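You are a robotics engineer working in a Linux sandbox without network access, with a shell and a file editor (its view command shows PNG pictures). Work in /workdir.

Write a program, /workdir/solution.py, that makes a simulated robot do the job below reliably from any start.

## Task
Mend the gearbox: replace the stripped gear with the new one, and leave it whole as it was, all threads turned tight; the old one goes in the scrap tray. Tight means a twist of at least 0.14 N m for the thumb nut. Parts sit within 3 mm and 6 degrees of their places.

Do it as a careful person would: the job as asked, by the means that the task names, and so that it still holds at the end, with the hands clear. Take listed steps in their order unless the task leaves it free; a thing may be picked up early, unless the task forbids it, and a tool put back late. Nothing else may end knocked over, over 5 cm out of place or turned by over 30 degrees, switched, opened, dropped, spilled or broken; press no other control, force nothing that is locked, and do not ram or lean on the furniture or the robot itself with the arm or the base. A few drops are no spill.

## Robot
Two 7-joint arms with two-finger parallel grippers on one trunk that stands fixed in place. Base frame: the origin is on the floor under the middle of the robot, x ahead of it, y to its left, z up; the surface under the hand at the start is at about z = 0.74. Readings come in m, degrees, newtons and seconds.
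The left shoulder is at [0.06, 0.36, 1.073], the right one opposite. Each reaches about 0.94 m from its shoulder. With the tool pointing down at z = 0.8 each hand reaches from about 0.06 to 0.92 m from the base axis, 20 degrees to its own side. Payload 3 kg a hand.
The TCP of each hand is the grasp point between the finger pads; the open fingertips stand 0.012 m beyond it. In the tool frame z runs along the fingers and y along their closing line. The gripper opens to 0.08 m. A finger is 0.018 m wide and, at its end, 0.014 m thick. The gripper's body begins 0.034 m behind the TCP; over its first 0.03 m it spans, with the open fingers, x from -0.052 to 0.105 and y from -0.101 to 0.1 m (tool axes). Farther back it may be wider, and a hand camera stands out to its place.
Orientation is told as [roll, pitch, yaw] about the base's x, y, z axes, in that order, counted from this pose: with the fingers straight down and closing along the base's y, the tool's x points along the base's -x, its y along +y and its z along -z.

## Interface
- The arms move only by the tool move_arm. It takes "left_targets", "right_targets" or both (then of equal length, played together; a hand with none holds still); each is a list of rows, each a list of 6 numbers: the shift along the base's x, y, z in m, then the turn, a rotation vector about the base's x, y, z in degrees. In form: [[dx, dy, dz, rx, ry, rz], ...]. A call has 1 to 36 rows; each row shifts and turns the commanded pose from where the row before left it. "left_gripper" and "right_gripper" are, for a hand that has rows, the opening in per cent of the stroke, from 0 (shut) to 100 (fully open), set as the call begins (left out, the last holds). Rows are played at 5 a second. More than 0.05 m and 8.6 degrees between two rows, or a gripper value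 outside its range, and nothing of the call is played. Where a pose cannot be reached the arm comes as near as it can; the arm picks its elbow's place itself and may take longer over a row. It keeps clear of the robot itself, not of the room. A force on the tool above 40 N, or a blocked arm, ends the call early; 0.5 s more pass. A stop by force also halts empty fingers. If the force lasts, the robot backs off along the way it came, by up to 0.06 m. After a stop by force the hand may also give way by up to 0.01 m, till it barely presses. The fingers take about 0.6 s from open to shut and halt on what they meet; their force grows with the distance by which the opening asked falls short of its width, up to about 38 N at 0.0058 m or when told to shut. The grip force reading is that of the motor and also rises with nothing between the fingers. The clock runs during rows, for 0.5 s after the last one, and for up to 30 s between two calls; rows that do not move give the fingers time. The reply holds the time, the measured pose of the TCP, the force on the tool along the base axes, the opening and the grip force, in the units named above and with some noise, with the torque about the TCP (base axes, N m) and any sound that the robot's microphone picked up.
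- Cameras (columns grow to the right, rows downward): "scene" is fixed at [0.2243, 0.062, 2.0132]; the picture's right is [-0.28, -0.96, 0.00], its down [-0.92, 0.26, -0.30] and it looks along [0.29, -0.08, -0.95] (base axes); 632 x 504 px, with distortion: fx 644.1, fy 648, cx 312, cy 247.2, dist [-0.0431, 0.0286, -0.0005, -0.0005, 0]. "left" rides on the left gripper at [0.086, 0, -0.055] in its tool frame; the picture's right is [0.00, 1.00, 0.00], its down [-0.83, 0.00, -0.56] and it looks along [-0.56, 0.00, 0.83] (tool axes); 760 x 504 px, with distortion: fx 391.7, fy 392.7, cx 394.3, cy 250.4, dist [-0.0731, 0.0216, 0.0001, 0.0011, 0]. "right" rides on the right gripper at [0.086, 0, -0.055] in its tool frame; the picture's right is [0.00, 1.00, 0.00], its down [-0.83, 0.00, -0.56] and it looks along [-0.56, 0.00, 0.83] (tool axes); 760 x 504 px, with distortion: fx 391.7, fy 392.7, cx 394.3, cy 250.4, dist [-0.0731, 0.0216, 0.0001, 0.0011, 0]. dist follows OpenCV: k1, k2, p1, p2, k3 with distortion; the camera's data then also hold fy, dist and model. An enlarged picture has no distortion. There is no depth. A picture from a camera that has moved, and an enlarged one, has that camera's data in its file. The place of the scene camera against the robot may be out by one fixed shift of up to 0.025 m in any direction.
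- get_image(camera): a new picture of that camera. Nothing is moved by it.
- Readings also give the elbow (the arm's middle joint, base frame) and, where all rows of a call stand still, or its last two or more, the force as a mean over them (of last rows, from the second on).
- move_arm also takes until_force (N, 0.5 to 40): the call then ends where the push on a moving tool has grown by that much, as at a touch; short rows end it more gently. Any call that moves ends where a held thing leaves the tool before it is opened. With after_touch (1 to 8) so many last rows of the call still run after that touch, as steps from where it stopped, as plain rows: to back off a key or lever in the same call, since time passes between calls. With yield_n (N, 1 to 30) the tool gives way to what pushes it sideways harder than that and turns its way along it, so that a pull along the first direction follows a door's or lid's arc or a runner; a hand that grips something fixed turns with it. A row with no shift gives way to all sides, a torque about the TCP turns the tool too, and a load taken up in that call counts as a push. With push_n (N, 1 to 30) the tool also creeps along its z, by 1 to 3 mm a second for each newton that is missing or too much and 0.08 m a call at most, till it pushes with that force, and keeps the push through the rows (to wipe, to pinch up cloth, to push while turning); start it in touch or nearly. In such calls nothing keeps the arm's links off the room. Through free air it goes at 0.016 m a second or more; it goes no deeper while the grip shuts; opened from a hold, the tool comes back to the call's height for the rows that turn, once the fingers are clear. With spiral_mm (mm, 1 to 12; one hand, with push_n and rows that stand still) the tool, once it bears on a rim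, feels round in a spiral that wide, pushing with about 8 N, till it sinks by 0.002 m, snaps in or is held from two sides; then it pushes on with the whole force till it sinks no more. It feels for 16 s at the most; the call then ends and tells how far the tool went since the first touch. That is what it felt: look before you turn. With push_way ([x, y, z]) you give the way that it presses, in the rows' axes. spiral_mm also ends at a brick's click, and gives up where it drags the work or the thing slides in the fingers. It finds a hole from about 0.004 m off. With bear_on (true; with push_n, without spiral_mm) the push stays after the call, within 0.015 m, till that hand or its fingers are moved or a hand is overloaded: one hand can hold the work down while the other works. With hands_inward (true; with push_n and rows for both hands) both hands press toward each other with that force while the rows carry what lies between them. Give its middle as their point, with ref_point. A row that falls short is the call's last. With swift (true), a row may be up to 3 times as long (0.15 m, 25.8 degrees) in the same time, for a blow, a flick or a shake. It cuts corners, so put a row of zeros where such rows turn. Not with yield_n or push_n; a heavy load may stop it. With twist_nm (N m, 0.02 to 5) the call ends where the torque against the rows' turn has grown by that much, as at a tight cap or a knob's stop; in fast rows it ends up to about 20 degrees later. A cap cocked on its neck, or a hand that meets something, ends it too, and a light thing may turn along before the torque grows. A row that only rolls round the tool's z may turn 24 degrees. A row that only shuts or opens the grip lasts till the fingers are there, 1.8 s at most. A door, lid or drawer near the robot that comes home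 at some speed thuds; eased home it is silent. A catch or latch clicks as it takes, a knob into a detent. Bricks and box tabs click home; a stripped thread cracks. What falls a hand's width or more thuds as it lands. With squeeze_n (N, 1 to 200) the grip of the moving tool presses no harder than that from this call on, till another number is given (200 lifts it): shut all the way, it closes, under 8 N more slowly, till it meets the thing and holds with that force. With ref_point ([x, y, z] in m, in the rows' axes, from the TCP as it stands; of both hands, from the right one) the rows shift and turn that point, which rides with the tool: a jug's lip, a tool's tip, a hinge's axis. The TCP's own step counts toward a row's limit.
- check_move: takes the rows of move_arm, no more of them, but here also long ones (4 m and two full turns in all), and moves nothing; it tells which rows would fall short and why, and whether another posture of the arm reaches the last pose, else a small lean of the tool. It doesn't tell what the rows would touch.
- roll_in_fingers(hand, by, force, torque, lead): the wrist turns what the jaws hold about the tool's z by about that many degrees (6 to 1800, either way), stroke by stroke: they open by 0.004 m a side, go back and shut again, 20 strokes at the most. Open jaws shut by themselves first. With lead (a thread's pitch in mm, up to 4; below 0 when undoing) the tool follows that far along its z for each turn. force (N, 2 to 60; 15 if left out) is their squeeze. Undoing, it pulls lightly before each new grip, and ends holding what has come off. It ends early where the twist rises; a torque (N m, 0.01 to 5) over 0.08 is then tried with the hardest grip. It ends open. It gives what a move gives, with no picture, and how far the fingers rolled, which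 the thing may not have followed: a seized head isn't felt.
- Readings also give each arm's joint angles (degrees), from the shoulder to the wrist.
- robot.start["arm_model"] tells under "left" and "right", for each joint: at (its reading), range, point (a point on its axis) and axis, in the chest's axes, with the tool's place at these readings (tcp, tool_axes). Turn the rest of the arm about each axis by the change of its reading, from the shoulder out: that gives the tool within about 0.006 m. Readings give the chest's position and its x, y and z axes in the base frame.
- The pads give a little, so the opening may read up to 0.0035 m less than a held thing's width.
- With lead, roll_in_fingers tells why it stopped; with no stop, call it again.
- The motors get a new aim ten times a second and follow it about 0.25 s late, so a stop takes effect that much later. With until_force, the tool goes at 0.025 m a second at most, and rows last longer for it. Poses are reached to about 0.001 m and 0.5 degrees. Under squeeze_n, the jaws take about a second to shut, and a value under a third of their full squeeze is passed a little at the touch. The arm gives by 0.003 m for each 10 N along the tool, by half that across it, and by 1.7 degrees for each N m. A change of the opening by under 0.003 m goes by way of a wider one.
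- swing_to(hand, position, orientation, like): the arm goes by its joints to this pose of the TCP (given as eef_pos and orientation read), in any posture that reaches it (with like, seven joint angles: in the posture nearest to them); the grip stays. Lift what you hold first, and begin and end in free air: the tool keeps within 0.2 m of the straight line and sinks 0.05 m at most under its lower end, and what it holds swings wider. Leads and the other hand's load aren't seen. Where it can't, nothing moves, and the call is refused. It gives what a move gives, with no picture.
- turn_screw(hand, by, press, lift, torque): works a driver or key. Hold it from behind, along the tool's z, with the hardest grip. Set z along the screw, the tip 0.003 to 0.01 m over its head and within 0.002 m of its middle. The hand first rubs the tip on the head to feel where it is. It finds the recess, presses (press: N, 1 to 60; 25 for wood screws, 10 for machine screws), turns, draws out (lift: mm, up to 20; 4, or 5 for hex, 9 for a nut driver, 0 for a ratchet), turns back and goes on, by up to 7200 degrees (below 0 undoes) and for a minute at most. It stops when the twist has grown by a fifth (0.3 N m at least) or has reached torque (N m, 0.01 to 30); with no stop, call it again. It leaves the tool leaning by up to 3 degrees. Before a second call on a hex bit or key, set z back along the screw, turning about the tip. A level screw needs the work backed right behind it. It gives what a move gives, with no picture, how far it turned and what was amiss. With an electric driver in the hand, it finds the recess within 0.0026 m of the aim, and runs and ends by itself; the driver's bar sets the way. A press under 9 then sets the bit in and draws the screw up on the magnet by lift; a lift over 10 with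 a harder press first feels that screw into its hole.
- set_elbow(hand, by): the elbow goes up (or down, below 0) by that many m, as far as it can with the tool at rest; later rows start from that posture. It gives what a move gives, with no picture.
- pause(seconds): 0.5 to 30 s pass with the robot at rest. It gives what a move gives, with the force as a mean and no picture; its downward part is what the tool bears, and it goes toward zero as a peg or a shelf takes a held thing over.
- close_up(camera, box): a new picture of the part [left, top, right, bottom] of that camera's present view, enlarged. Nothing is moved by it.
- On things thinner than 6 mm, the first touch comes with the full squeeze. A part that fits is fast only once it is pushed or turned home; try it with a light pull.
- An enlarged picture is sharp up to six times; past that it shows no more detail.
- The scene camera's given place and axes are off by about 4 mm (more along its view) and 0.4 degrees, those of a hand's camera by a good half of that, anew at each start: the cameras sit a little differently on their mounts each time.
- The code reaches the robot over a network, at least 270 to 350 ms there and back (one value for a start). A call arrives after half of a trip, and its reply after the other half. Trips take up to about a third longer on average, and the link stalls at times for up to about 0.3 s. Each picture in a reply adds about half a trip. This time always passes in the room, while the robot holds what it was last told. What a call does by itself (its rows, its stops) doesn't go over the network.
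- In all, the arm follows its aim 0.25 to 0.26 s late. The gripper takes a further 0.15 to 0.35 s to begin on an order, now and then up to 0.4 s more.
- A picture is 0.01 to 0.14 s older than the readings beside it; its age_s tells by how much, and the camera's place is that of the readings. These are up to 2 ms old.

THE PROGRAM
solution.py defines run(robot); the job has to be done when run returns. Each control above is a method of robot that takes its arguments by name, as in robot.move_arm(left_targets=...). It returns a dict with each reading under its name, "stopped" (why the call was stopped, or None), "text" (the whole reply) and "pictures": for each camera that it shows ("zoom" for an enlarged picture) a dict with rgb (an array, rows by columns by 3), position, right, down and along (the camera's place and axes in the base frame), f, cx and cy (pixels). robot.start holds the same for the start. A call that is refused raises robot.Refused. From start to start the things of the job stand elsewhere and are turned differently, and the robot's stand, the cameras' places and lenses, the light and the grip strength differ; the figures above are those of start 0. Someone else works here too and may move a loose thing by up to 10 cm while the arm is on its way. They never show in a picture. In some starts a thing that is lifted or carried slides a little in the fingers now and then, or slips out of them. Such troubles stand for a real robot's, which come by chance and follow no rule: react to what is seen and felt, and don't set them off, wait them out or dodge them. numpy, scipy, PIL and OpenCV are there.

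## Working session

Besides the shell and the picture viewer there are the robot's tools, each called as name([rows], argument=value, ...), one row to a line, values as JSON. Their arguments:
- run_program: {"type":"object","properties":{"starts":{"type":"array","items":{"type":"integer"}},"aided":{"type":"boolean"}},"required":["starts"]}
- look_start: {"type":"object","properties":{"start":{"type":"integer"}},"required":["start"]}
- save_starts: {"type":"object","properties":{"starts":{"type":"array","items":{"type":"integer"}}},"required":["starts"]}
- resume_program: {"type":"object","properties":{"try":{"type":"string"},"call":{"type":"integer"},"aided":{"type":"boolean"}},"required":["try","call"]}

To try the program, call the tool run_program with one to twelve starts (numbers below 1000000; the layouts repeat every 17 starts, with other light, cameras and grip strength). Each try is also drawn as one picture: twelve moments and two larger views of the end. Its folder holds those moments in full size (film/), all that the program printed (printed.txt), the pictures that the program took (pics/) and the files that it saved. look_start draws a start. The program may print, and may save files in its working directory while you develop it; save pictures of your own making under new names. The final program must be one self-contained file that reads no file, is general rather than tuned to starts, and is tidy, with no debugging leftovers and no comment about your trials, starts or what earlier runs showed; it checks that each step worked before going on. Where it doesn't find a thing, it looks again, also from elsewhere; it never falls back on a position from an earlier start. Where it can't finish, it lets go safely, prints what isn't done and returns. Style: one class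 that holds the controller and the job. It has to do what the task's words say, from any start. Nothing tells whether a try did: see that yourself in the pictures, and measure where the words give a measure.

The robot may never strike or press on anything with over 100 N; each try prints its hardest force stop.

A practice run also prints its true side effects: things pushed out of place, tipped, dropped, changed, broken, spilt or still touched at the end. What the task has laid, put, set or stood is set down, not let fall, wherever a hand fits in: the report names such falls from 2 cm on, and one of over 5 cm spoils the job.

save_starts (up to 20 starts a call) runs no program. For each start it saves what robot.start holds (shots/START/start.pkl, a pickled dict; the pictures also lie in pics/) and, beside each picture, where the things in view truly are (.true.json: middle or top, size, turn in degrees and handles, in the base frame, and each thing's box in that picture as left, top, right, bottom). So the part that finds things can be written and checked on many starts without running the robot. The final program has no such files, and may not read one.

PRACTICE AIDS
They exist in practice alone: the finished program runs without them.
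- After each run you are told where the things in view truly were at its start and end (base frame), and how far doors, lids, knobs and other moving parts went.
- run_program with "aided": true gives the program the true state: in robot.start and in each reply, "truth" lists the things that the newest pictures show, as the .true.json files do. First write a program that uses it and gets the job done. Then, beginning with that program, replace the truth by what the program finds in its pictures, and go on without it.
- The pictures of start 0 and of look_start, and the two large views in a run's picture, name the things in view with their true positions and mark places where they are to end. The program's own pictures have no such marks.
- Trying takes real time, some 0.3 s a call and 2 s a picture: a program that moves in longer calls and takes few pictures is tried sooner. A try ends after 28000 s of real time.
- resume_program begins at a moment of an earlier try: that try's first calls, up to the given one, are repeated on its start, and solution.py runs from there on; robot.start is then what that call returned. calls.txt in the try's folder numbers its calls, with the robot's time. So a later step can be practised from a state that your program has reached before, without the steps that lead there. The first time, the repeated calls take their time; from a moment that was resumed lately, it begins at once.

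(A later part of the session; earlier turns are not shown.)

```bash
cd /workdir && sed -n '421,$p' src/c_job.py; cat dev/hooks.py; cat build.py
```

```text
        if abs(self.read('grip_width') - part.form.width) > 2.5 * MM:
            raise RuntimeError(f'the fingers did not close on the {part.name}')

    def take(self, part):
        """Shut the fingers on the part and note how it lies in them."""
        self.shut(part)
        self.grasp = np.linalg.inv(self.tcp()) @ part.pose
        self.grasp[1, 3] = 0.0
        if part.form is BRIDGE:
            self.grasp[:3, :3] = TOOL_DOWN @ turn('z', 180 * (self.grasp[0, 0] > 0))
        self.held = part
        dev_held(self, 'took')  #DEV

    def release(self, place):
        part, self.held = self.held, None
        part.pose, part.place = self.tcp() @ self.grasp, place
        self.move(np.zeros((1, 6)), self.opening_for(part))
        self.rise()

    def rise(self):
        now = self.tcp()
        if now[2, 3] < self.table + TRAVEL_HEIGHT - 0.01:
            self.go(raised(now, self.table + TRAVEL_HEIGHT), step=0.025)

    def lay(self, goal, place):
        """Set the held part down with the tool at the goal."""
        part = self.held
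        floor = goal[2, 3] - part.form.grip
        level = floor - (self.tcp() @ self.grasp - self.tcp())[2, 3]
        self.travel(raised(goal, level + 0.035))
        dev_held(self, 'lay')  #DEV
        self.feel(level + 8 * MM, 3, 5 * MM) or self.feel(level - 8 * MM, 2.5, 2 * MM)
        gap = self.tcp()[2, 3] - level
        log('lay', part.name, gap * 1e3)  #DEV
        if not self.reply['stopped'] or gap > 9 * MM:
            self.bare &= ~self.within(goal, 0.03)
            self.rise()
            raise RuntimeError(f'the {part.name} did not come to stand on the {place}')
        self.release(place)

    def pick_up(self, part):
        """Find a part on the table and lift it."""
        self.use(self.best_hand(part.pose[:3, 3])[0] if self.spare_reach(self.hand, part.pose[:3, 3]) < 0 else self.hand)
        self.locate(part)
        grip_at, seat_at = (pose[:3, 3] + UP * part.form.grip for pose in (part.pose, self.box @ part.seat))
        hand, spare = self.best_hand(grip_at, seat_at)
        self.use(hand if spare > 0 else self.best_hand(grip_at)[0])
        yaw = self.grip_yaw(part, part.pose)
        view = self.hover(part, self.over(part, part.pose, yaw))
        pose, share = settle(view, part.form, raised(part.pose, self.table), 4 * MM)
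        log('refine', part.name, share, (pose - part.pose)[:2, 3] * 1e3)  #DEV
        if share < 0.35:
            raise RuntimeError(f'the {part.name} is no longer under the hand')
        if part.form is HORN:
            dots, _ = horn_dots(view, pose)
            pose = frame(dots[:3, 3], turn('z', heading(pose) + wrap(heading(dots) - heading(pose), 360 / HORN_DOTS)))
        if part.form is BRIDGE:
            yaw += wrap(heading(pose) - yaw, 180)
        part.pose = pose
        self.straddle(self.over(part, pose, yaw))
        self.take(part)
        self.rise()

    # ------------------------------------------------------------ taking apart

    def take_off(self, part):
        """Grip a part on the gearbox and draw it off its pin."""
        seat = self.box @ part.seat
        self.use(self.best_hand(seat[:3, 3] + UP * part.form.grip)[0])
        part.pose = self.box @ part.seat
        if part.form is HORN:
            part.pose = frame(part.pose[:3, 3], turn('z', self.horn_turn))
        goal = self.over(part, part.pose, heading(self.box) + 90 + 90 * self.side)
        self.hover(part, goal)
        self.straddle(goal)
        if part.form is NUT:
            self.unscrew(part, goal)
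        else:
            self.take(part)
            clear = goal[2, 3] + part.tip - part.seat[2, 3] + 5 * MM
            for _ in range(4):
                if not self.feel(clear, 20 if part.form is HORN else 10, 4 * MM):
                    break
                self.steady(raised(goal, self.tcp()[2, 3]))
            else:
                raise RuntimeError(f'the {part.name} does not come off')
        self.rise()
        dev_held(self, 'off')  #DEV

    def wind(self, nut, goal, spin):
        """With open fingers, turn the wrist to this spin and centre the hand on the nut again."""
        self.move(np.zeros((1, 6)), nut.form.width + 12 * MM)
        self.roll(spin - self.spin(), rise=goal[2, 3] - self.tcp()[2, 3])
        self.steady(tool_pose(goal[:3, 3], heading(self.tcp())), 1.2 * MM)

    def unscrew(self, nut, goal):
        """Turn the nut stroke by stroke till a light pull lifts it."""
        for stroke in range(20):
            self.wind(nut, goal, -SPIN_LIMIT)
            self.shut(nut, 38)
            self.roll(2 * SPIN_LIMIT)
            if (stroke + 1) * 2 * SPIN_LIMIT / 360 * THREAD_PITCH < THREAD_LENGTH:
                continue
            nut.pose = shifted(self.box @ nut.seat, UP * (THREAD_LENGTH + 0.5 * MM))
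            self.take(nut)
            if not self.feel(goal[2, 3] + 8 * MM, 5, 1.5 * MM):
                return
            self.held = None
        raise RuntimeError(f'the {nut.name} does not come off')

    # ------------------------------------------------------------ putting together

    def aim(self, part):
        """The tool pose that puts the held part upright on its seat."""
        seat = self.box @ part.seat
        yaw = heading(self.box) + 90 + 90 * self.side
        offset = heading(self.tcp() @ self.grasp) - heading(self.tcp())
        if part.form is BRIDGE:
            yaw = heading(seat) - offset
        if part.form is NUT:
            yaw += SPIN_LIMIT - self.spin(seat[:3, 3], yaw)
        if part.form is HORN:
            yaws = self.horn_turn - offset + 360 / HORN_DOTS * np.array([0, 1, -1, 2, -2])
            yaw = yaws[np.argmax(np.abs(self.spin(seat[:3, 3], yaws)) < SPIN_LIMIT)]
        return frame(seat[:3, 3], turn('z', yaw + offset)) @ np.linalg.inv(self.grasp)

    def thread_on(self, part, rest_at):
        """Lower the held part over its pin till it is rest_at above its seat; returns the tool pose for the seat."""
        entry = part.tip - part.seat[2, 3]
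        self.travel(shifted(self.aim(part), UP * (entry + 12 * MM)))
        self.measure_grasp(self.look())
        goal = self.aim(part)
        self.steady(shifted(goal, UP * (entry + 3 * MM)))
        dev_held(self, 'aimed')  #DEV
        for attempt in range(5):
            self.feel(goal[2, 3] + rest_at - 2.5 * MM, 5)
            gap = self.tcp()[2, 3] - goal[2, 3]
            log('thread_on', part.name, attempt, gap * 1e3, (self.tcp() - goal)[:2, 3] * 1e3)  #DEV
            if gap < rest_at + 1.5 * MM:
                return goal
            if gap > entry - (5 if part.form is BRIDGE else 2.5) * MM or attempt % 2:
                self.move(np.zeros((3, 6)), push_n=8, spiral_mm=4, push_way=[0, 0, -1])
            else:
                swing = 1.0 if part.form is BRIDGE else 6.0
                self.move([[0, 0, 0, 0, 0, swing * way] for way in (1, 1, 1, -1, -1, -1, -1, -1, -1, 1, 1, 1)],
                          push_n=5, push_way=[0, 0, -1])
        if gap > entry - 3 * MM:
            raise RuntimeError(f'the {part.name} does not go onto its pin')
        return goal

    def measure_grasp(self, view):
        dev_grasp(self, view)  #DEV

    def put_on(self, part):
        """Put the held part on its seat and make it fast."""
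        if part.form is NUT:
            self.screw_down(part, self.thread_on(part, THREAD_LENGTH))
        else:
            goal = self.thread_on(part, 5 * MM if part.form is HORN else 0.0)
            if part.form is HORN:
                self.feel(goal[2, 3] - 6 * MM, 14, 1.5 * MM)
            self.release('seat')
        gap = self.seat_gap(part)

    def screw_down(self, nut, goal):
        """Run the nut down its stud and turn it tight."""
        self.move(np.zeros((2, 6)), push_n=3, push_way=[0, 0, -1])
        self.held, nut.place, nut.pose = None, 'stud', self.box @ nut.seat
        goal = self.over(nut, nut.pose, 0.0)
        for _ in range(16):
            stiff = self.roll(-SPIN_LIMIT - self.spin(), twist_nm=0.15) or self.read('torque')[2] > 0.1
            if self.spin() < 70 - SPIN_LIMIT:
                self.wind(nut, goal, SPIN_LIMIT - 80 * bool(stiff))
                self.shut(nut, 38)
            if stiff and self.tighten() > TIGHT_ENOUGH:
                self.move(np.zeros((1, 6)), self.opening_for(nut))
                nut.place = 'seat'
                return self.rise()
        raise RuntimeError(f'the {nut.name} does not turn tight')

    def tighten(self):
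        """Turn on in small steps till the twist is enough; returns the most that two steps running have shown."""
        most, last = 0.0, 0.0
        for _ in range(16):
            self.roll(-4.0)
            torque = self.read('torque')[2]
            most, last = max(most, (last + torque) / 2), torque
            if most > TIGHT_AIM:
                break
        log('tighten', most)  #DEV
        return most

    # ------------------------------------------------------------ the job

    def step_toward(self, part, place):
        """One step that brings the part nearer to its place: 'table', 'tray' or 'seat'."""
        if self.held is not part:
            if place == 'tray':
                self.use(self.best_hand(part.pose[:3, 3])[0])
                self.locate_tray()
            self.take_off(part) if part.place == 'seat' else self.pick_up(part)
        if place == 'table':
            return self.lay(self.free_spot(part, [self.hand]), 'table')
        if place == 'tray':
            self.locate_tray()
            target = self.tray[:3, 3] + UP * (TRAY_FLOOR + part.form.grip)
            if self.spare_reach(self.hand, target) > 0:
                return self.lay(tool_pose(target, self.best_yaw(part, target)), 'tray')
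        else:
            goal = self.aim(part)
            if self.spare_reach(self.hand, goal[:3, 3]) > 0 and abs(self.spin(goal[:3, 3], heading(goal))) < SPIN_LIMIT + 5:
                return self.put_on(part)
        return self.lay(self.free_spot(part, HANDS), 'table')

    def make_safe(self):
        """After a trouble: open empty fingers a little and draw the hand up."""
        if not self.held:
            self.move(np.zeros((1, 6)), self.read('grip_width') + 10 * MM)
        self.rise()

    def bring(self, part, place):
        troubles = 0
        while part.place != place or self.held:
            try:
                log('==', part.name, part.place, '->', place)  #DEV
                self.step_toward(part, place)
            except RuntimeError as trouble:
                print(f'{trouble}; trying again')
                log('TROUBLE', trouble)  #DEV
                troubles += 1
                if troubles > 2:
                    raise
                self.make_safe()

    def mend(self):
        *others, old_gear, new_gear = self.parts
        steps = [(part, 'table') for part in others] + [(old_gear, 'tray')]
        steps += [(part, 'seat') for part in [new_gear] + others[::-1]]
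        try:
            self.survey()
            while steps:
                self.bring(*steps[0])
                steps.pop(0)
            print('The gearbox is mended.')
        except (RuntimeError, self.robot.Refused) as trouble:
            print(f'Stopped: {trouble}. Not done:', ', '.join(f'{part.name} to the {place}' for part, place in steps))
        self.rest()


def run(robot):
    robot = dev_wrap(robot)  #DEV
    Mender(robot).mend()
    dev_end(robot)  #DEV

# ---------------------------------------------------------------- development hooks
import pickle, re, time, traceback
np.set_printoptions(precision=2, suppress=True, linewidth=200)
LOG = open('log.txt', 'w')
DEV = Record(n=0, truth={}, robot=None, ctx={}, m=None)


def log(*a):
    LOG.write(' '.join(f'{x:.2f}' if isinstance(x, (float, np.floating)) else str(x) for x in a) + '\n'); LOG.flush()


class Proxy:
    def __init__(s, robot):
        s.r, s.start, s.Refused = robot, robot.start, robot.Refused

    def __getattr__(s, name):
        def call(**k):
            DEV.n += 1
            try:
                r = getattr(s.r, name)(**k)
            except Exception as e:
                log(DEV.n, name, 'REFUSED', e); DEV.n -= 1; raise
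            if 'truth' in r and r.get('pictures'):
                T = r['truth']; DEV.truth = T['things'] if isinstance(T, dict) else T
            DEV.last = r
            m = DEV.m
            if name in ('get_image',) or m is None or m.hand not in m.boxes: return r
            h = m.hand; I = np.linalg.inv(m.box)
            txt = [l for l in r['text'].split('\n') if not l.startswith(('left_', 'right_', 'chest', 'time_s', 'left joints', 'right joints', 'truth', 'stops so', 'stopped'))]
            opt = ' '.join(f'{a.split("_")[-1 if "grip" in a else 0]}={b:.3g}' for a, b in k.items() if isinstance(b, (int, float)))
            log(f"  {DEV.n} {r['time_s']} {h[0]}{len(k.get(h + '_targets', []))} {opt}", np.round(carry(I, r[h + '_eef_pos'] + m.offsets[h]) * 1e3, 1), f"y{r[h + '_orientation'][2]} j{r[h + '_joint angles'][-1]:.0f}",
                f"F{np.round(I[:3, :3] @ r[h + '_contact_force']).astype(int)} T{r[h + '_torque'][2]} w{r[h + '_grip_width'] * 1e3:.1f}", str(r['stopped'] or '').replace('the force on the tool', 'F').replace('stopped in ', '')[:150], *txt)
            return r
        return call


def dev_wrap(robot):
    init = Mender.__init__
    def hooked(self, r):
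        init(self, r); DEV.m = self
    Mender.__init__ = hooked
    return Proxy(robot)


def true_of(m, part, near):
    key = {'horn': 'round horn', 'right nut': 'thumb nut', 'left nut': 'thumb nut', 'bridge': 'red bridge', 'sleeve': 'spacer sleeve'}.get(part.name, part.name)
    c = [t for t in DEV.truth if t['name'] == key and 'centre' in t]
    return min(c, key=lambda t: np.linalg.norm(t['centre'] - near)) if c else None


def dev_look(m, view):
    import sys
    why = [f.name for f in traceback.extract_stack() if f.name in ('calibrate', 'locate', 'locate_tray', 'seat_gap', 'take_off', 'pick_up', 'thread_on', 'survey', 'dev_held', 'lay')]
    P = DEV.last['pictures'][m.hand]
    cv2.imwrite(f'v{DEV.n:04d}.jpg', P['rgb'][:, :, ::-1], [cv2.IMWRITE_JPEG_QUALITY, 96, cv2.IMWRITE_JPEG_SAMPLING_FACTOR, cv2.IMWRITE_JPEG_SAMPLING_FACTOR_444])
    DEV.ctx[DEV.n] = dict(why=why[-1] if why else '', P={k: v for k, v in P.items() if k != 'rgb'}, mount=m.mounts[m.hand], hand=m.hand, tcp=m.tcp(), width=float(m.read('grip_width')),
                          box=m.boxes.get(m.hand), held=m.held and m.held.name, grasp=None if m.grasp is None else m.grasp.copy(), truth=DEV.truth,
                          parts={p.name: (p.place, p.pose) for p in m.parts}, offset=m.offsets[m.hand].copy(), part=getattr(DEV, 'part', None))
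    pickle.dump(DEV.ctx, open('ctx.pkl', 'wb'))
    log(f'  {DEV.n} look', why[-1:], 'offset', m.offsets[m.hand] * 1e3)
    if m.held:
        p = m.tcp() @ m.grasp; c = carry(p, UP * m.held.form.height / 2); t = true_of(m, m.held, c)
        if t: log('    TRUE in hand', m.held.name, m.tcp()[:3, :3].T @ (t['centre'] - c + m.offsets[m.hand]) * 1e3, 'tilt', t['tilt'], 'yaw', round(wrap(t['yaw'] - heading(p))))


def dev_held(m, tag):
    if m.held and tag in DEV_LOOKS:
        keep = m.offsets[m.hand].copy(); log('  #', tag); m.look(); DEV.ctx[DEV.n]['tag'] = tag; m.offsets[m.hand] = keep


def dev_grasp(m, view):
    pass


def dev_map(m, name):
    h = m.relief(None); im = np.dstack([m.bare * 90, np.clip(h * 2000, 0, 255), (h > 0) * 120]).astype(np.uint8)[::-1]
    cv2.imwrite(f'map_{name}.png', cv2.resize(im, None, fx=3, fy=3, interpolation=cv2.INTER_NEAREST))


def dev_end(robot):
    log('cpu', time.process_time())


DEV_LOOKS = ('took', 'lay')
_step = Mender.step_toward
def _named(self, part, place):
    DEV.part = part.name
    return _step(self, part, place)
Mender.step_toward = _named
import sys,glob,re
s=''.join(open(f).read() for f in sorted(glob.glob('/workdir/src/*.py')))
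if 'final' in sys.argv: s=''.join(l for l in s.splitlines(True) if '#DEV' not in l)
else: s+=open('/workdir/dev/hooks.py').read()+''.join(open(f).read() for f in sys.argv[1:])
compile(s,'solution.py','exec'); open('/workdir/solution.py','w').write(s); print(len(s.splitlines()),'lines')
```

```bash
cd /workdir && python build.py && nproc && df -h . | tail -1 && ls runs | tail -5
```

```text
1294 lines
2
/dev/vda        252G  1.9G   80G   3% /
012_start9
013_start0
013_start2
013_start9
014_start9
```

run_program(starts=[0,1,2,3,4,5,6,10], aided=true)

```text
start 0: the program ran to its end; ended at 967 s after 562 calls; force stops 0; side effects: none; picture: runs/015_start0/film.png
truly, at the start (base frame, m): new gear middle [0.725, -0.149, 0.749], turned 80.0 degrees; blue gear middle [0.675, -0.001, 0.792], turned -103.0 degrees; output gear middle [0.668, -0.033, 0.81], turned -103.0 degrees; red bridge middle [0.675, -0.001, 0.81], turned -103.0 degrees; thumb nut middle [0.695, 0.089, 0.822], turned -103.0 degrees; thumb nut middle [0.655, -0.091, 0.822], turned -103.0 degrees; round horn middle [0.668, -0.033, 0.826], turned -103.0 degrees; stripped gear middle [0.682, 0.031, 0.781], turned -103.0 degrees; scrap tray top [0.531, 0.032, 0.744], turned 157.0 degrees; lithium cell middle [0.555, -0.375, 0.778], turned -103.0 degrees; lithium cell middle [0.516, -0.366, 0.778], turned -103.0 degrees; lithium cell middle [0.477, -0.357, 0.778], turned -103.0 degrees; lithium cell middle [0.544, -0.421, 0.778], turned -103.0 degrees; silver thumb nut middle [0.66, -0.387, 0.746], turned -103.0 degrees; lithium cell middle [0.438, -0.348, 0.778], turned -103.0 degrees; lithium cell middle [0.466, -0.404, 0.778], turned -103.0 degrees
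truly, at the end (base frame, m): new gear middle [0.682, 0.031, 0.781], turned 56.0 degrees; blue gear middle [0.675, -0.001, 0.792], turned -96.0 degrees; output gear middle [0.668, -0.033, 0.81], turned -66.0 degrees; red bridge middle [0.675, -0.001, 0.81], turned -103.0 degrees; thumb nut middle [0.658, 0.137, 0.746], turned -56.0 degrees; thumb nut middle [0.656, -0.182, 0.746], turned -99.0 degrees; round horn middle [0.556, -0.11, 0.746], turned -133.0 degrees; stripped gear middle [0.532, 0.034, 0.753], turned -73.0 degrees; scrap tray top [0.531, 0.032, 0.744], turned 157.0 degrees; lithium cell middle [0.466, -0.404, 0.778], turned -103.0 degrees; lithium cell middle [0.505, -0.413, 0.778], turned -103.0 degrees; lithium cell middle [0.427, -0.395, 0.778], turned -103.0 degrees; lithium cell middle [0.477, -0.357, 0.778], turned -103.0 degrees; lithium cell middle [0.516, -0.366, 0.778], turned -103.0 degrees; lithium cell middle [0.544, -0.421, 0.778], turned -103.0 degrees; lithium cell middle [0.438, -0.348, 0.778], turned -103.0 degrees
the left nut slipped out of the fingers; trying again
the fingers met something on their way down; trying again
the output gear slipped out of the fingers; trying again
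the sleeve slipped out of the fingers; trying again
the fingers met something on their way down; trying again
the fingers met something on their way down; trying again
the fingers met something on their way down; trying again
Stopped: the fingers met something on their way down. Not done: left nut to the seat, right nut to the seat, horn to the seat

start 1: the program ran to its end; ended at 666 s after 353 calls; force stops 1, the hardest at 40 N; side effects: none; picture: runs/015_start1/film.png
truly, at the start (base frame, m): new gear middle [0.561, -0.188, 0.749], turned 82.0 degrees; blue gear middle [0.675, -0.101, 0.792], turned -103.0 degrees; output gear middle [0.668, -0.133, 0.81], turned -103.0 degrees; red bridge middle [0.675, -0.101, 0.81], turned -103.0 degrees; thumb nut middle [0.695, -0.011, 0.822], turned -103.0 degrees; thumb nut middle [0.655, -0.19, 0.822], turned -103.0 degrees; round horn middle [0.668, -0.133, 0.826], turned -103.0 degrees; stripped gear middle [0.682, -0.068, 0.781], turned -103.0 degrees; scrap tray top [0.744, 0.075, 0.744], turned 43.0 degrees; lithium cell middle [0.516, -0.466, 0.778], turned -103.0 degrees; lithium cell middle [0.555, -0.474, 0.778], turned -103.0 degrees; lithium cell middle [0.477, -0.457, 0.778], turned -103.0 degrees; lithium cell middle [0.505, -0.512, 0.778], turned -103.0 degrees; lithium cell middle [0.544, -0.521, 0.778], turned -103.0 degrees; lithium cell middle [0.466, -0.504, 0.778], turned -103.0 degrees; lithium cell middle [0.427, -0.495, 0.778], turned -103.0 degrees
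truly, at the end (base frame, m): new gear middle [0.561, -0.188, 0.749], turned 82.0 degrees; spacer sleeve middle [0.519, -0.075, 0.746], turned -103.0 degrees; blue gear middle [0.799, -0.15, 0.75], turned 168.0 degrees; output gear middle [0.56, -0.016, 0.758], turned -73.0 degrees; red bridge middle [0.709, -0.322, 0.746], turned -133.0 degrees; thumb nut middle [0.597, 0.049, 0.746], turned -95.0 degrees; thumb nut middle [0.654, -0.282, 0.746], turned -115.0 degrees; round horn middle [0.575, -0.099, 0.746], turned 167.0 degrees; stripped gear middle [0.635, 0.126, 0.749], turned -72.0 degrees; scrap tray top [0.744, 0.075, 0.744], turned 43.0 degrees; lithium cell middle [0.477, -0.457, 0.778], turned -103.0 degrees; lithium cell middle [0.438, -0.448, 0.778], turned -103.0 degrees; lithium cell middle [0.516, -0.466, 0.778], turned -103.0 degrees; lithium cell middle [0.466, -0.504, 0.778], turned -103.0 degrees; lithium cell middle [0.555, -0.474, 0.778], turned -103.0 degrees; lithium cell middle [0.427, -0.495, 0.778], turned -103.0 degrees
the stripped gear did not come to stand on the table; trying again
the stripped gear did not come to stand on the table; trying again
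the stripped gear did not come to stand on the table; trying again
Stopped: the stripped gear did not come to stand on the table. Not done: stripped gear to the tray, new gear to the seat, sleeve to the seat, blue gear to the seat, output gear to the seat, bridge to the seat, left nut to the seat, right nut to the seat, horn to the seat

start 2: the program ran to its end; ended at 1235 s after 657 calls; force stops 0; side effects: none; picture: runs/015_start2/film.png
truly, at the start (base frame, m): new gear middle [0.821, -0.139, 0.749], turned -24.0 degrees; blue gear middle [0.725, -0.051, 0.792], turned -103.0 degrees; output gear middle [0.718, -0.083, 0.81], turned -103.0 degrees; red bridge middle [0.725, -0.051, 0.81], turned -103.0 degrees; thumb nut middle [0.745, 0.039, 0.822], turned -103.0 degrees; thumb nut middle [0.705, -0.14, 0.822], turned -103.0 degrees; round horn middle [0.718, -0.083, 0.826], turned -103.0 degrees; stripped gear middle [0.732, -0.018, 0.781], turned -103.0 degrees; scrap tray top [0.579, -0.094, 0.744], turned 115.0 degrees; lithium cell middle [0.566, -0.416, 0.778], turned -103.0 degrees; lithium cell middle [0.527, -0.407, 0.778], turned -103.0 degrees; lithium cell middle [0.605, -0.424, 0.778], turned -103.0 degrees; lithium cell middle [0.488, -0.398, 0.778], turned -103.0 degrees; lithium cell middle [0.555, -0.462, 0.778], turned -103.0 degrees; lithium cell middle [0.516, -0.454, 0.778], turned -103.0 degrees; lithium cell middle [0.594, -0.471, 0.778], turned -103.0 degrees
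truly, at the end (base frame, m): new gear middle [0.732, -0.018, 0.781], turned 56.0 degrees; blue gear middle [0.725, -0.051, 0.792], turned -92.0 degrees; output gear middle [0.718, -0.083, 0.81], turned -93.0 degrees; red bridge middle [0.725, -0.05, 0.81], turned -102.0 degrees; thumb nut middle [0.745, 0.039, 0.822], turned -7.0 degrees; thumb nut middle [0.705, -0.14, 0.822], turned 19.0 degrees; round horn middle [0.718, -0.083, 0.826], turned -102.0 degrees; stripped gear middle [0.578, -0.088, 0.753], turned -93.0 degrees; scrap tray top [0.579, -0.094, 0.744], turned 115.0 degrees; lithium cell middle [0.488, -0.398, 0.778], turned -103.0 degrees; lithium cell middle [0.477, -0.445, 0.778], turned -103.0 degrees; lithium cell middle [0.527, -0.407, 0.778], turned -103.0 degrees; lithium cell middle [0.516, -0.454, 0.778], turned -103.0 degrees; lithium cell middle [0.566, -0.416, 0.778], turned -103.0 degrees; lithium cell middle [0.555, -0.462, 0.778], turned -103.0 degrees; lithium cell middle [0.605, -0.424, 0.778], turned -103.0 degrees
The gearbox is mended.

start 3: the program ran to its end; ended at 1173 s after 632 calls; force stops 0; side effects: none; picture: runs/015_start3/film.png
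truly, at the start (base frame, m): new gear middle [0.628, -0.137, 0.749], turned -129.0 degrees; spacer sleeve middle [0.782, 0.082, 0.796], turned -103.0 degrees; blue gear middle [0.775, 0.049, 0.792], turned -103.0 degrees; output gear middle [0.768, 0.017, 0.81], turned -103.0 degrees; red bridge middle [0.775, 0.049, 0.81], turned -103.0 degrees; thumb nut middle [0.795, 0.139, 0.822], turned -103.0 degrees; thumb nut middle [0.755, -0.04, 0.822], turned -103.0 degrees; round horn middle [0.768, 0.017, 0.826], turned -103.0 degrees; stripped gear middle [0.782, 0.082, 0.781], turned -103.0 degrees; scrap tray top [0.669, 0.057, 0.744], turned 116.0 degrees; lithium cell middle [0.538, -0.298, 0.778], turned -103.0 degrees; lithium cell middle [0.577, -0.307, 0.778], turned -103.0 degrees; lithium cell middle [0.527, -0.345, 0.778], turned -103.0 degrees; lithium cell middle [0.616, -0.316, 0.778], turned -103.0 degrees; lithium cell middle [0.566, -0.354, 0.778], turned -103.0 degrees; lithium cell middle [0.655, -0.324, 0.778], turned -103.0 degrees
truly, at the end (base frame, m): new gear middle [0.782, 0.082, 0.781], turned -139.0 degrees; blue gear middle [0.775, 0.049, 0.792], turned -81.0 degrees; output gear middle [0.768, 0.017, 0.81], turned -82.0 degrees; red bridge middle [0.775, 0.05, 0.81], turned -102.0 degrees; thumb nut middle [0.795, 0.139, 0.822], turned 31.0 degrees; thumb nut middle [0.755, -0.04, 0.822], turned 15.0 degrees; round horn middle [0.768, 0.017, 0.826], turned -105.0 degrees; stripped gear middle [0.665, 0.051, 0.753], turned -42.0 degrees; scrap tray top [0.669, 0.057, 0.744], turned 116.0 degrees; lithium cell middle [0.527, -0.345, 0.778], turned -103.0 degrees; lithium cell middle [0.566, -0.354, 0.778], turned -103.0 degrees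; lithium cell middle [0.538, -0.298, 0.778], turned -103.0 degrees; lithium cell middle [0.605, -0.362, 0.778], turned -103.0 degrees; lithium cell middle [0.577, -0.307, 0.778], turned -103.0 degrees; pack lid middle [0.497, -0.524, 0.749], turned -103.0 degrees; lithium cell middle [0.616, -0.316, 0.778], turned -103.0 degrees
The gearbox is mended.

start 4: the program ran to its end; ended at 1241 s after 672 calls; force stops 0; side effects: none; picture: runs/015_start4/film.png
truly, at the start (base frame, m): new gear middle [0.774, -0.191, 0.749], turned -65.0 degrees; blue gear middle [0.725, -0.051, 0.792], turned -103.0 degrees; output gear middle [0.718, -0.083, 0.81], turned -103.0 degrees; red bridge middle [0.725, -0.051, 0.81], turned -103.0 degrees; thumb nut middle [0.745, 0.039, 0.822], turned -103.0 degrees; thumb nut middle [0.705, -0.14, 0.822], turned -103.0 degrees; round horn middle [0.718, -0.083, 0.826], turned -103.0 degrees; stripped gear middle [0.732, -0.018, 0.781], turned -103.0 degrees; scrap tray top [0.585, -0.052, 0.744], turned -148.0 degrees; lithium cell middle [0.527, -0.407, 0.778], turned -103.0 degrees; lithium cell middle [0.488, -0.398, 0.778], turned -103.0 degrees; lithium cell middle [0.566, -0.416, 0.778], turned -103.0 degrees; lithium cell middle [0.605, -0.424, 0.778], turned -103.0 degrees; lithium cell middle [0.516, -0.454, 0.778], turned -103.0 degrees; lithium cell middle [0.477, -0.445, 0.778], turned -103.0 degrees; lithium cell middle [0.555, -0.462, 0.778], turned -103.0 degrees
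truly, at the end (base frame, m): new gear middle [0.732, -0.019, 0.781], turned -78.0 degrees; blue gear middle [0.725, -0.051, 0.792], turned -82.0 degrees; output gear middle [0.718, -0.083, 0.81], turned -106.0 degrees; red bridge middle [0.725, -0.05, 0.81], turned -102.0 degrees; thumb nut middle [0.745, 0.039, 0.822], turned -4.0 degrees; thumb nut middle [0.705, -0.14, 0.822], turned 32.0 degrees; round horn middle [0.718, -0.083, 0.826], turned -104.0 degrees; stripped gear middle [0.586, -0.047, 0.753], turned -84.0 degrees; scrap tray top [0.585, -0.052, 0.744], turned -148.0 degrees; lithium cell middle [0.477, -0.445, 0.778], turned -103.0 degrees; lithium cell middle [0.488, -0.398, 0.778], turned -103.0 degrees; lithium cell middle [0.516, -0.454, 0.778], turned -103.0 degrees; lithium cell middle [0.527, -0.407, 0.778], turned -103.0 degrees; lithium cell middle [0.555, -0.462, 0.778], turned -103.0 degrees; lithium cell middle [0.566, -0.416, 0.778], turned -103.0 degrees; lithium cell middle [0.594, -0.471, 0.778], turned -103.0 degrees
the blue gear slipped out of the fingers; trying again
the new gear slipped out of the fingers; trying again
the output gear slipped out of the fingers; trying again
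The gearbox is mended.

start 5: the program ran to its end; ended at 1166 s after 623 calls; force stops 0; side effects: none; picture: runs/015_start5/film.png
truly, at the start (base frame, m): new gear middle [0.612, -0.339, 0.749], turned 13.0 degrees; blue gear middle [0.625, -0.101, 0.792], turned -103.0 degrees; output gear middle [0.618, -0.133, 0.81], turned -103.0 degrees; red bridge middle [0.625, -0.101, 0.81], turned -103.0 degrees; thumb nut middle [0.645, -0.011, 0.822], turned -103.0 degrees; thumb nut middle [0.605, -0.191, 0.822], turned -103.0 degrees; round horn middle [0.618, -0.133, 0.826], turned -103.0 degrees; stripped gear middle [0.632, -0.069, 0.781], turned -103.0 degrees; scrap tray top [0.489, -0.046, 0.744], turned -48.0 degrees; lithium cell middle [0.505, -0.475, 0.778], turned -103.0 degrees; lithium cell middle [0.466, -0.466, 0.778], turned -103.0 degrees; lithium cell middle [0.427, -0.457, 0.778], turned -103.0 degrees; lithium cell middle [0.494, -0.521, 0.778], turned -103.0 degrees; lithium cell middle [0.388, -0.448, 0.778], turned -103.0 degrees; lithium cell middle [0.455, -0.513, 0.778], turned -103.0 degrees; lithium cell middle [0.416, -0.504, 0.778], turned -103.0 degrees
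truly, at the end (base frame, m): new gear middle [0.632, -0.069, 0.781], turned 23.0 degrees; blue gear middle [0.625, -0.101, 0.792], turned -103.0 degrees; output gear middle [0.618, -0.133, 0.81], turned -103.0 degrees; red bridge middle [0.625, -0.101, 0.81], turned -103.0 degrees; thumb nut middle [0.645, -0.011, 0.822], turned 3.0 degrees; thumb nut middle [0.605, -0.191, 0.822], turned -1.0 degrees; round horn middle [0.618, -0.133, 0.826], turned -103.0 degrees; stripped gear middle [0.488, -0.04, 0.753], turned -88.0 degrees; scrap tray top [0.489, -0.046, 0.744], turned -48.0 degrees; lithium cell middle [0.466, -0.466, 0.778], turned -103.0 degrees; lithium cell middle [0.505, -0.475, 0.778], turned -103.0 degrees; lithium cell middle [0.427, -0.457, 0.778], turned -103.0 degrees; lithium cell middle [0.455, -0.513, 0.778], turned -103.0 degrees; lithium cell middle [0.388, -0.448, 0.778], turned -103.0 degrees; lithium cell middle [0.494, -0.521, 0.778], turned -103.0 degrees; lithium cell middle [0.416, -0.504, 0.778], turned -103.0 degrees
the bridge is no longer under the hand; trying again
the right nut slipped out of the fingers; trying again
The gearbox is mended.

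start 6: the program ran to its end; ended at 1230 s after 686 calls; force stops 1, the hardest at 40 N; side effects: none; picture: runs/015_start6/film.png
truly, at the start (base frame, m): new gear middle [0.676, -0.132, 0.749], turned -96.0 degrees; spacer sleeve middle [0.782, 0.081, 0.796], turned -103.0 degrees; blue gear middle [0.775, 0.049, 0.792], turned -103.0 degrees; output gear middle [0.768, 0.017, 0.81], turned -103.0 degrees; red bridge middle [0.775, 0.049, 0.81], turned -103.0 degrees; thumb nut middle [0.795, 0.139, 0.822], turned -103.0 degrees; thumb nut middle [0.755, -0.041, 0.822], turned -103.0 degrees; round horn middle [0.768, 0.017, 0.826], turned -103.0 degrees; stripped gear middle [0.782, 0.081, 0.781], turned -103.0 degrees; scrap tray top [0.687, 0.052, 0.744], turned 80.0 degrees; lithium cell middle [0.538, -0.298, 0.778], turned -103.0 degrees; motor driver module middle [0.72, 0.455, 0.76], turned -13.0 degrees; lithium cell middle [0.577, -0.307, 0.778], turned -103.0 degrees; lithium cell middle [0.527, -0.345, 0.778], turned -103.0 degrees; red fuse middle [0.78, 0.442, 0.758], turned -13.0 degrees; lithium cell middle [0.616, -0.316, 0.778], turned -103.0 degrees
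truly, at the end (base frame, m): new gear middle [0.698, -0.073, 0.749], turned -94.0 degrees; blue gear middle [0.775, 0.049, 0.792], turned -114.0 degrees; output gear middle [0.767, 0.017, 0.81], turned -113.0 degrees; red bridge middle [0.775, 0.049, 0.81], turned -103.0 degrees; thumb nut middle [0.795, 0.139, 0.822], turned 29.0 degrees; thumb nut middle [0.755, -0.041, 0.822], turned 5.0 degrees; round horn middle [0.767, 0.017, 0.826], turned -102.0 degrees; stripped gear middle [0.687, 0.05, 0.753], turned -33.0 degrees; scrap tray top [0.687, 0.052, 0.744], turned 80.0 degrees; lithium cell middle [0.527, -0.345, 0.778], turned -103.0 degrees; lithium cell middle [0.566, -0.354, 0.778], turned -103.0 degrees; lithium cell middle [0.538, -0.298, 0.778], turned -103.0 degrees; lithium cell middle [0.605, -0.363, 0.778], turned -103.0 degrees; lithium cell middle [0.577, -0.307, 0.778], turned -103.0 degrees; pack lid middle [0.497, -0.524, 0.749], turned -103.0 degrees; lithium cell middle [0.644, -0.371, 0.778], turned -103.0 degrees
the new gear is no longer under the hand; trying again
The gearbox is mended.

start 10: the program ran to its end; ended at 2335 s after 1256 calls; force stops 0; side effects: none; picture: runs/015_start10/film.png
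truly, at the start (base frame, m): new gear middle [0.631, -0.252, 0.749], turned -132.0 degrees; spacer sleeve middle [0.732, -0.068, 0.796], turned -103.0 degrees; blue gear middle [0.725, -0.101, 0.792], turned -103.0 degrees; output gear middle [0.718, -0.133, 0.81], turned -103.0 degrees; red bridge middle [0.725, -0.101, 0.81], turned -103.0 degrees; thumb nut middle [0.745, -0.011, 0.822], turned -103.0 degrees; thumb nut middle [0.705, -0.19, 0.822], turned -103.0 degrees; round horn middle [0.718, -0.133, 0.826], turned -103.0 degrees; stripped gear middle [0.732, -0.068, 0.781], turned -103.0 degrees; scrap tray top [0.769, 0.083, 0.744], turned -2.0 degrees; lithium cell middle [0.488, -0.448, 0.778], turned -103.0 degrees; motor driver module middle [0.67, 0.305, 0.76], turned -13.0 degrees; scrap tray middle [0.769, 0.083, 0.751], turned -2.0 degrees; lithium cell middle [0.527, -0.457, 0.778], turned -103.0 degrees; lithium cell middle [0.477, -0.495, 0.778], turned -103.0 degrees; lithium cell middle [0.566, -0.466, 0.778], turned -103.0 degrees
truly, at the end (base frame, m): new gear middle [0.631, -0.252, 0.749], turned -132.0 degrees; spacer sleeve middle [0.654, -0.004, 0.746], turned 167.0 degrees; blue gear middle [0.629, -0.077, 0.75], turned -162.0 degrees; output gear middle [0.811, -0.223, 0.758], turned 138.0 degrees; red bridge middle [0.558, -0.065, 0.746], turned -102.0 degrees; thumb nut middle [0.645, 0.049, 0.746], turned -72.0 degrees; thumb nut middle [0.705, -0.28, 0.746], turned -111.0 degrees; round horn middle [0.611, -0.156, 0.746], turned -162.0 degrees; stripped gear middle [0.641, 0.123, 0.749], turned -120.0 degrees; scrap tray top [0.769, 0.083, 0.744], turned -2.0 degrees; lithium cell middle [0.488, -0.448, 0.778], turned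 -103.0 degrees; lithium cell middle [0.527, -0.457, 0.778], turned -103.0 degrees; lithium cell middle [0.477, -0.495, 0.778], turned -103.0 degrees; lithium cell middle [0.516, -0.504, 0.778], turned -103.0 degrees; lithium cell middle [0.566, -0.466, 0.778], turned -103.0 degrees; lithium cell middle [0.555, -0.512, 0.778], turned -103.0 degrees
the stripped gear slipped out of the fingers; trying again
the stripped gear slipped out of the fingers; trying again
the stripped gear slipped out of the fingers; trying again
Stopped: the stripped gear slipped out of the fingers. Not done: stripped gear to the tray, new gear to the seat, sleeve to the seat, blue gear to the seat, output gear to the seat, bridge to the seat, left nut to the seat, right nut to the seat, horn to the seat
```

```bash
cd /workdir/runs && for s in 0; do echo "#### $s"; grep -v '^  [0-9]\|^steady\|^  #\|^spot\|^calib' 015_start$s/log.txt | cut -c1-150; done
```

```text
#### 0
== horn seat -> table
    TRUE in hand horn [-0.24  0.15 -0.3 ] tilt 1 yaw -90
    TRUE in hand horn [-0.06  0.42 -0.2 ] tilt 1 yaw -91
lay horn -0.10
== right nut seat -> table
    TRUE in hand right nut [ 0.97  0.03 -0.05] tilt 0 yaw 143
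    TRUE in hand right nut [0.81 0.06 0.05] tilt 0 yaw 143
lay right nut 2.70
== left nut seat -> table
    TRUE in hand left nut [ 0.14 -0.6  -0.02] tilt 0 yaw 142
TROUBLE the left nut slipped out of the fingers
== left nut lost -> table
locate left nut 0 0.01 0.29 [ 7.59 -9.07]
locate left nut 0 0.13 0.92 [ 12.52 -15.32]
refine left nut 0.87 [-0.02  0.11]
TROUBLE the fingers met something on their way down
== bridge seat -> table
    TRUE in hand bridge [-0.84 -0.22 -0.07] tilt 0 yaw 0
    TRUE in hand bridge [-1.17 -0.29 -0.56] tilt 1 yaw 0
lay bridge -0.38
== output gear seat -> table
    TRUE in hand output gear [-0.93 -0.24 -0.02] tilt 0 yaw 0
TROUBLE the output gear slipped out of the fingers
== output gear lost -> table
locate output gear 0 0.01 0.37 [4.18 1.32]
locate output gear 0 0.13 0.37 [4.18 1.32]
locate output gear 1 0.01 0.47 [4.19 1.71]
refine output gear 0.49 [0.08 0.01]
    TRUE in hand output gear [-0.89 -0.54  0.1 ] tilt 0 yaw 1
    TRUE in hand output gear [-0.73 -0.57  0.01] tilt 0 yaw 0
lay output gear 0.20
== blue gear seat -> table
    TRUE in hand blue gear [-0.45 -0.01 -0.55] tilt 0 yaw 0
    TRUE in hand blue gear [-0.25 -0.09  0.45] tilt 0 yaw 6
lay blue gear 0.80
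== sleeve seat -> table
    TRUE in hand sleeve [-0.44  0.45 -1.05] tilt 0 yaw 0
    TRUE in hand sleeve [-0.92 -0.45 -1.24] tilt 0 yaw 0
lay sleeve 0.30
== stripped gear seat -> tray
tray [-1.12  6.6 ]
    TRUE in hand stripped gear [-0.26 -0.02  0.2 ] tilt 0 yaw 0
    TRUE in hand stripped gear [-0.75 -0.25  0.8 ] tilt 0 yaw 0
tray [ 0.27 -0.32]
    TRUE in hand stripped gear [-0.46  0.45 -0.1 ] tilt 0 yaw -1
lay stripped gear 0.26
== new gear table -> seat
locate new gear 0 0.01 0.70 [-0.26 -1.77]
refine new gear 0.66 [-0.13 -0.68]
    TRUE in hand new gear [-0.14 -0.04  0.05] tilt 0 yaw -178
    TRUE in hand new gear [-0.9   0.54  2.05] tilt 1 yaw 179
thread_on new gear 0 7.60 [-0.7  -0.28]
thread_on new gear 1 2.10 [-0.5  -0.08]
thread_on new gear 2 2.30 [-0.    0.32]
thread_on new gear 3 2.30 [-0.    0.22]
thread_on new gear 4 2.30 [-0.2  -0.48]
seat_gap new gear -0.06 0.27
== sleeve table -> seat
locate sleeve 0 0.01 0.86 [-0.87 -0.09]
refine sleeve 0.60 [-0.08 -0.04]
    TRUE in hand sleeve [-0.43  0.04 -1.05] tilt 0 yaw 0
TROUBLE the sleeve slipped out of the fingers
== sleeve lost -> seat
locate sleeve 0 0.01 0.90 [0.14 1.75]
refine sleeve 0.59 [-0.38 -0.09]
    TRUE in hand sleeve [-0.6  -0.05 -1.09] tilt 0 yaw 68
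    TRUE in hand sleeve [ 0.19 -0.25 -0.1 ] tilt 0 yaw 68
thread_on sleeve 0 -0.25 [0.32 1.13]
seat_gap sleeve 1.77 0.46
== blue gear table -> seat
locate blue gear 0 0.01 0.65 [-0.27 -0.41]
refine blue gear 0.65 [-0.11 -0.15]
    TRUE in hand blue gear [-0.12  0.13 -0.75] tilt 0 yaw 6
    TRUE in hand blue gear [-0.51 -0.27 -0.84] tilt 0 yaw 6
thread_on blue gear 0 -0.10 [-0.17 -0.4 ]
seat_gap blue gear 0.25 0.48
== output gear table -> seat
locate output gear 0 0.01 0.46 [-0.73  0.04]
refine output gear 0.50 [ 0.1  -0.17]
    TRUE in hand output gear [-0.6   0.15  0.05] tilt 0 yaw 1
    TRUE in hand output gear [-0.62  0.12 13.25] tilt 1 yaw 9
thread_on output gear 0 12.90 [0.11 0.51]
thread_on output gear 1 12.90 [0.41 0.51]
thread_on output gear 2 12.80 [-0.09 -0.49]
thread_on output gear 3 12.70 [ 0.01 -0.39]
thread_on output gear 4 12.70 [-0.39 -0.59]
seat_gap output gear -0.21 0.51
== bridge table -> seat
locate bridge 0 0.01 0.87 [-1.04 -0.3 ]
refine bridge 0.82 [0.16 0.63]
    TRUE in hand bridge [-0.47  0.13 -0.12] tilt 0 yaw 0
    TRUE in hand bridge [-1.23  0.48 -0.31] tilt 1 yaw 0
thread_on bridge 0 0.01 [-0.13  0.78]
seat_gap bridge -0.94 0.76
== left nut table -> seat
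locate left nut 0 0.01 0.91 [-0.22 -0.15]
refine left nut 0.87 [0.   0.17]
TROUBLE the fingers met something on their way down
== left nut table -> seat
locate left nut 0 0.01 0.91 [-0.06 -0.22]
refine left nut 0.86 [0.03 0.21]
TROUBLE the fingers met something on their way down
== left nut table -> seat
locate left nut 0 0.01 0.94 [0.15 0.15]
refine left nut 0.86 [ 0.06 -0.39]
TROUBLE the fingers met something on their way down
cpu 26.46
```

```bash
cd /workdir/runs && grep -n -B12 -A3 'TROUBLE' 015_start0/log.txt | cut -c1-210 | sed -n 1,95p
```

```text
247-steady [0.15 0.19 0.52] 0.30 2
248-  174 342.1 l1 squeeze=38 gripper=0 [-91.7  -0.1  92. ] y146.4 j-164 F[ 2 -1 -1] T-0.02 w20.2 
249-  175 345.5 l13  [-92.4   0.9  92.3] y74.8 j99 F[ 0 -3  5] T0.02 w20.2 
250-  176 346.4 l1 squeeze=30 gripper=0 [-92.4   0.9  92.3] y74.7 j99 F[ 2 -3  4] T0.03 w20.2 
251-  # took
252-  177 347.7 l0 seconds=0.5 [-92.4   0.9  92.3] y74.7 j99 F[ 1 -2  3] T0.04 w20.2 
253-  178 look ['dev_held'] offset [ 0.72  0.04 -1.45]
254-    TRUE in hand left nut [ 0.14 -0.6  -0.02] tilt 0 yaw 142
255-  179 350.0 l5 until=5 [-92.4   0.6  98. ] y74.6 j98 F[ 1  0 -1] T-0.02 w20.2 
256-  180 351.2 l2  [-93.4   2.  139.3] y74.6 j98 F[ 1  1 -1] T-0.04 w20.2 
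257-spot left nut [-150.83  -69.87   16.57] -72.67 0.11
258-  181 355.6 l21  [-142.4  -62.   139.1] y-52.8 j-22 F[-1  1  1] T-0.01 w0.0 row 17 (left hand): the held thing left the tool; the commanded pose is now the measured one heard: thud
259:TROUBLE the left nut slipped out of the fingers
260-  182 357.3 l1 gripper=12.5 [-142.2  -61.9  139.1] y-52.9 j-22 F[0 1 0] T0.02 w10.0 
261-== left nut lost -> table
262-  183 358.9 l1 gripper=100 [-158.6  -82.3  138.8] y-52.4 j-23 F[0 0 1] T0.0 w80.1 
--
268-  187 364.3 l0 seconds=0.5 [-131.1  -48.7   37.2] y-62.9 j-27 F[0 0 0] T0.0 w35.0 
269-  188 look ['pick_up'] offset [ 0.42 -0.37 -1.7 ]
270-refine left nut 0.87 [-0.02  0.11]
271-steady [-2.    1.03  0.  ] -0.23 0
272-  189 366.4 l4  [-129.6  -45.1   35.5] y-62.5 j-27 F[0 0 0] T-0.01 w35.0 
273-steady [ 1.5  -1.47 -1.4 ] 0.17 1
274-  190 368.0 l4  [-131.9  -45.8   36.8] y-62.5 j-27 F[ 0 -1 -1] T0.01 w35.0 
275-steady [ 1.3   0.93 -0.1 ] 0.17 2
276-  191 369.6 l4  [-130.8  -47.7   35.7] y-63.1 j-27 F[0 0 0] T-0.01 w35.0 
277-steady [-0.8   0.23 -1.2 ] -0.43 3
278-  192 371.2 l4  [-130.9  -46.5   38.1] y-62.5 j-26 F[0 1 0] T0.0 w35.0 
279-  193 372.7 l5 until=4 [-130.1  -46.7   30.9] y-62.6 j-27 F[ 1 -1  0] T0.0 w35.0 row 4 (left hand): F changed by as much as was asked; the commanded pose now lies on the row's line, as far along as the tool
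280:TROUBLE the fingers met something on their way down
281-  194 374.5 l1 gripper=56.3 [-130.1  -46.7   31.1] y-62.6 j-27 F[0 0 0] T-0.03 w45.0 
282-  195 376.3 l5  [-132.4  -46.8  141.1] y-62.6 j-31 F[1 1 0] T0.02 w45.0 
283-== bridge seat -> table
--
340-  230 431.4 l4  [33.9  0.3 74.9] y-102.7 j-55 F[1 0 1] T0.0 w30.9 
341-steady [ 0.13 -1.   -0.08] -0.03 3
342-  231 433.0 l4  [32.2 -0.8 74.6] y-102.7 j-55 F[0 0 0] T-0.03 w30.9 
343-  232 434.6 l1 squeeze=30 gripper=0 [32.  -0.3 74.8] y-102.7 j-55 F[1 3 0] T-0.01 w16.4 
344-  # took
345-  233 435.9 l0 seconds=0.5 [32.  -0.3 74.9] y-102.7 j-55 F[1 2 0] T0.0 w16.4 
346-  234 look ['dev_held'] offset [ 0.35 -0.58 -1.9 ]
347-    TRUE in hand output gear [-0.93 -0.24 -0.02] tilt 0 yaw 0
348-  235 438.6 l7 until=10 [33.1 -1.9 98.8] y-102.7 j-56 F[0 0 0] T0.0 w16.4 
349-  236 439.8 l2  [ 32.6  -1.  142.3] y-102.7 j-56 F[0 0 0] T-0.01 w16.4 
350-spot output gear [209.21 -50.54  24.07] -102.67 0.19
351-  237 442.6 l9  [209.7 -50.7  58. ] y-102.6 j-43 F[0 0 1] T-0.02 w10.0 
352:TROUBLE the output gear slipped out of the fingers
353-  238 444.0 l1 gripper=25 [209.8 -50.9  57.5] y-102.6 j-43 F[ 0  0 -1] T-0.02 w19.9 
354-  239 445.6 l4  [208.5 -49.  137.8] y-102.6 j-44 F[ 1 -1  1] T0.02 w19.9 
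355-== output gear lost -> table
--
592-steady [ 1.38 -1.07  0.2 ] -0.02 2
593-  388 694.0 r4  [18.5 81.9 33. ] y167.2 j-125 F[1 0 0] T0.02 w25.5 
594-steady [-0.32 -0.07 -1.7 ] -0.02 3
595-  389 695.5 r4  [18.5 81.3 35.1] y167.2 j-125 F[0 0 0] T-0.02 w25.5 
596-  390 697.3 r5 until=4 [18.8 82.  14. ] y167.2 j-125 F[0 0 0] T0.01 w25.5 
597-steady [-0.32 -0.37  0.05] -0.02 0
598-  391 698.9 r1 squeeze=30 gripper=0 [18.8 82.1 14.2] y167.2 j-125 F[0 0 1] T-0.01 w11.8 
599-  # took
600-  392 700.2 r0 seconds=0.5 [18.8 82.1 14.2] y167.2 j-125 F[0 0 0] T0.02 w11.8 
601-  393 look ['dev_held'] offset [-0.08  1.18 -0.75]
602-    TRUE in hand sleeve [-0.43  0.04 -1.05] tilt 0 yaw 0
603-  394 703.5 r6  [ 20.5  82.  139.3] y167.3 j-125 F[1 0 0] T0.0 w0.1 row 6 (right hand): the held thing left the tool; the commanded pose is now the measured one heard: thud
604:TROUBLE the sleeve slipped out of the fingers
605-  395 704.9 r1 gripper=12.6 [ 20.5  82.  139.3] y167.3 j-125 F[0 0 0] T-0.01 w9.9 
606-== sleeve lost -> seat
607-  396 706.7 r1 gripper=100 [ 20.1 107.6 139.2] y167.3 j-129 F[0 0 0] T-0.01 w79.9 
--
825-  531 923.5 l5 gripper=100 [-147.9  -64.   141.3] y-62.4 j-34 F[0 0 0] T0.0 w80.0 
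826-  532 924.8 l0 seconds=0.5 [-147.9  -63.9  141. ] y-62.7 j-34 F[-1  1 -1] T-0.05 w80.0 
827-  533 look ['locate'] offset [ 0.46 -0.83 -1.85]
828-locate left nut 0 0.01 0.91 [-0.22 -0.15]
829-  534 927.4 l5 gripper=43.2 [-132.5  -47.9   33.5] y-62.7 j-29 F[-1  1  0] T0.03 w34.7 
830-  535 928.7 l0 seconds=0.5 [-132.9  -48.2   33.6] y-62.6 j-29 F[0 0 0] T-0.02 w34.7 
831-  536 look ['pick_up'] offset [ 0.73 -0.51 -1.6 ]
832-refine left nut 0.87 [0.   0.17]
833-steady [-0.28  2.66  0.  ] 0.07 0
834-  537 930.8 l4  [-131.3  -47.2   33.7] y-62.6 j-29 F[0 0 0] T-0.02 w34.7 
835-steady [ 0.02  0.56 -0.2 ] 0.07 1
836-  538 932.1 l4 until=4 [-131.2  -47.4   31.1] y-62.7 j-29 F[ 0 -1  0] T-0.02 w34.7 row 3 (left hand): F changed by as much as was asked; the commanded pose now lies on the row's line, as far along as the to
837:TROUBLE the fingers met something on their way down
838-  539 933.5 l1 gripper=55.9 [-131.2  -47.4   31.2] y-62.7 j-29 F[0 0 1] T0.01 w44.7 
839-  540 935.3 l5  [-129.1  -46.3  138.6] y-62.6 j-32 F[-1  0  0] T-0.01 w44.7 
840-== left nut table -> seat
--
846-  545 942.0 l0 seconds=0.5 [-132.5  -49.1   34. ] y-62.7 j-29 F[0 0 1] T-0.01 w35.0 
847-  546 look ['pick_up'] offset [ 0.54 -0.75 -2.05]
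848-refine left nut 0.86 [0.03 0.21]
849-steady [-1.44  2.13  0.  ] -0.03 0
850-  547 944.1 l4  [-129.8  -46.6   33.5] y-62.7 j-29 F[ 1 -1  0] T0.0 w35.0 
851-steady [ 0.36 -0.97 -0.1 ] -0.03 1
852-  548 945.7 l4  [-130.1  -46.3   33.5] y-62.7 j-29 F[ 0 -1  1] T0.03 w35.0 
853-steady [ 0.66 -0.77 -0.1 ] -0.03 2
854-  549 947.3 l4  [-131.6  -46.4   34.3] y-62.7 j-29 F[0 1 1] T-0.01 w35.0 
855-steady [0.96 0.73 0.7 ] -0.03 3
```

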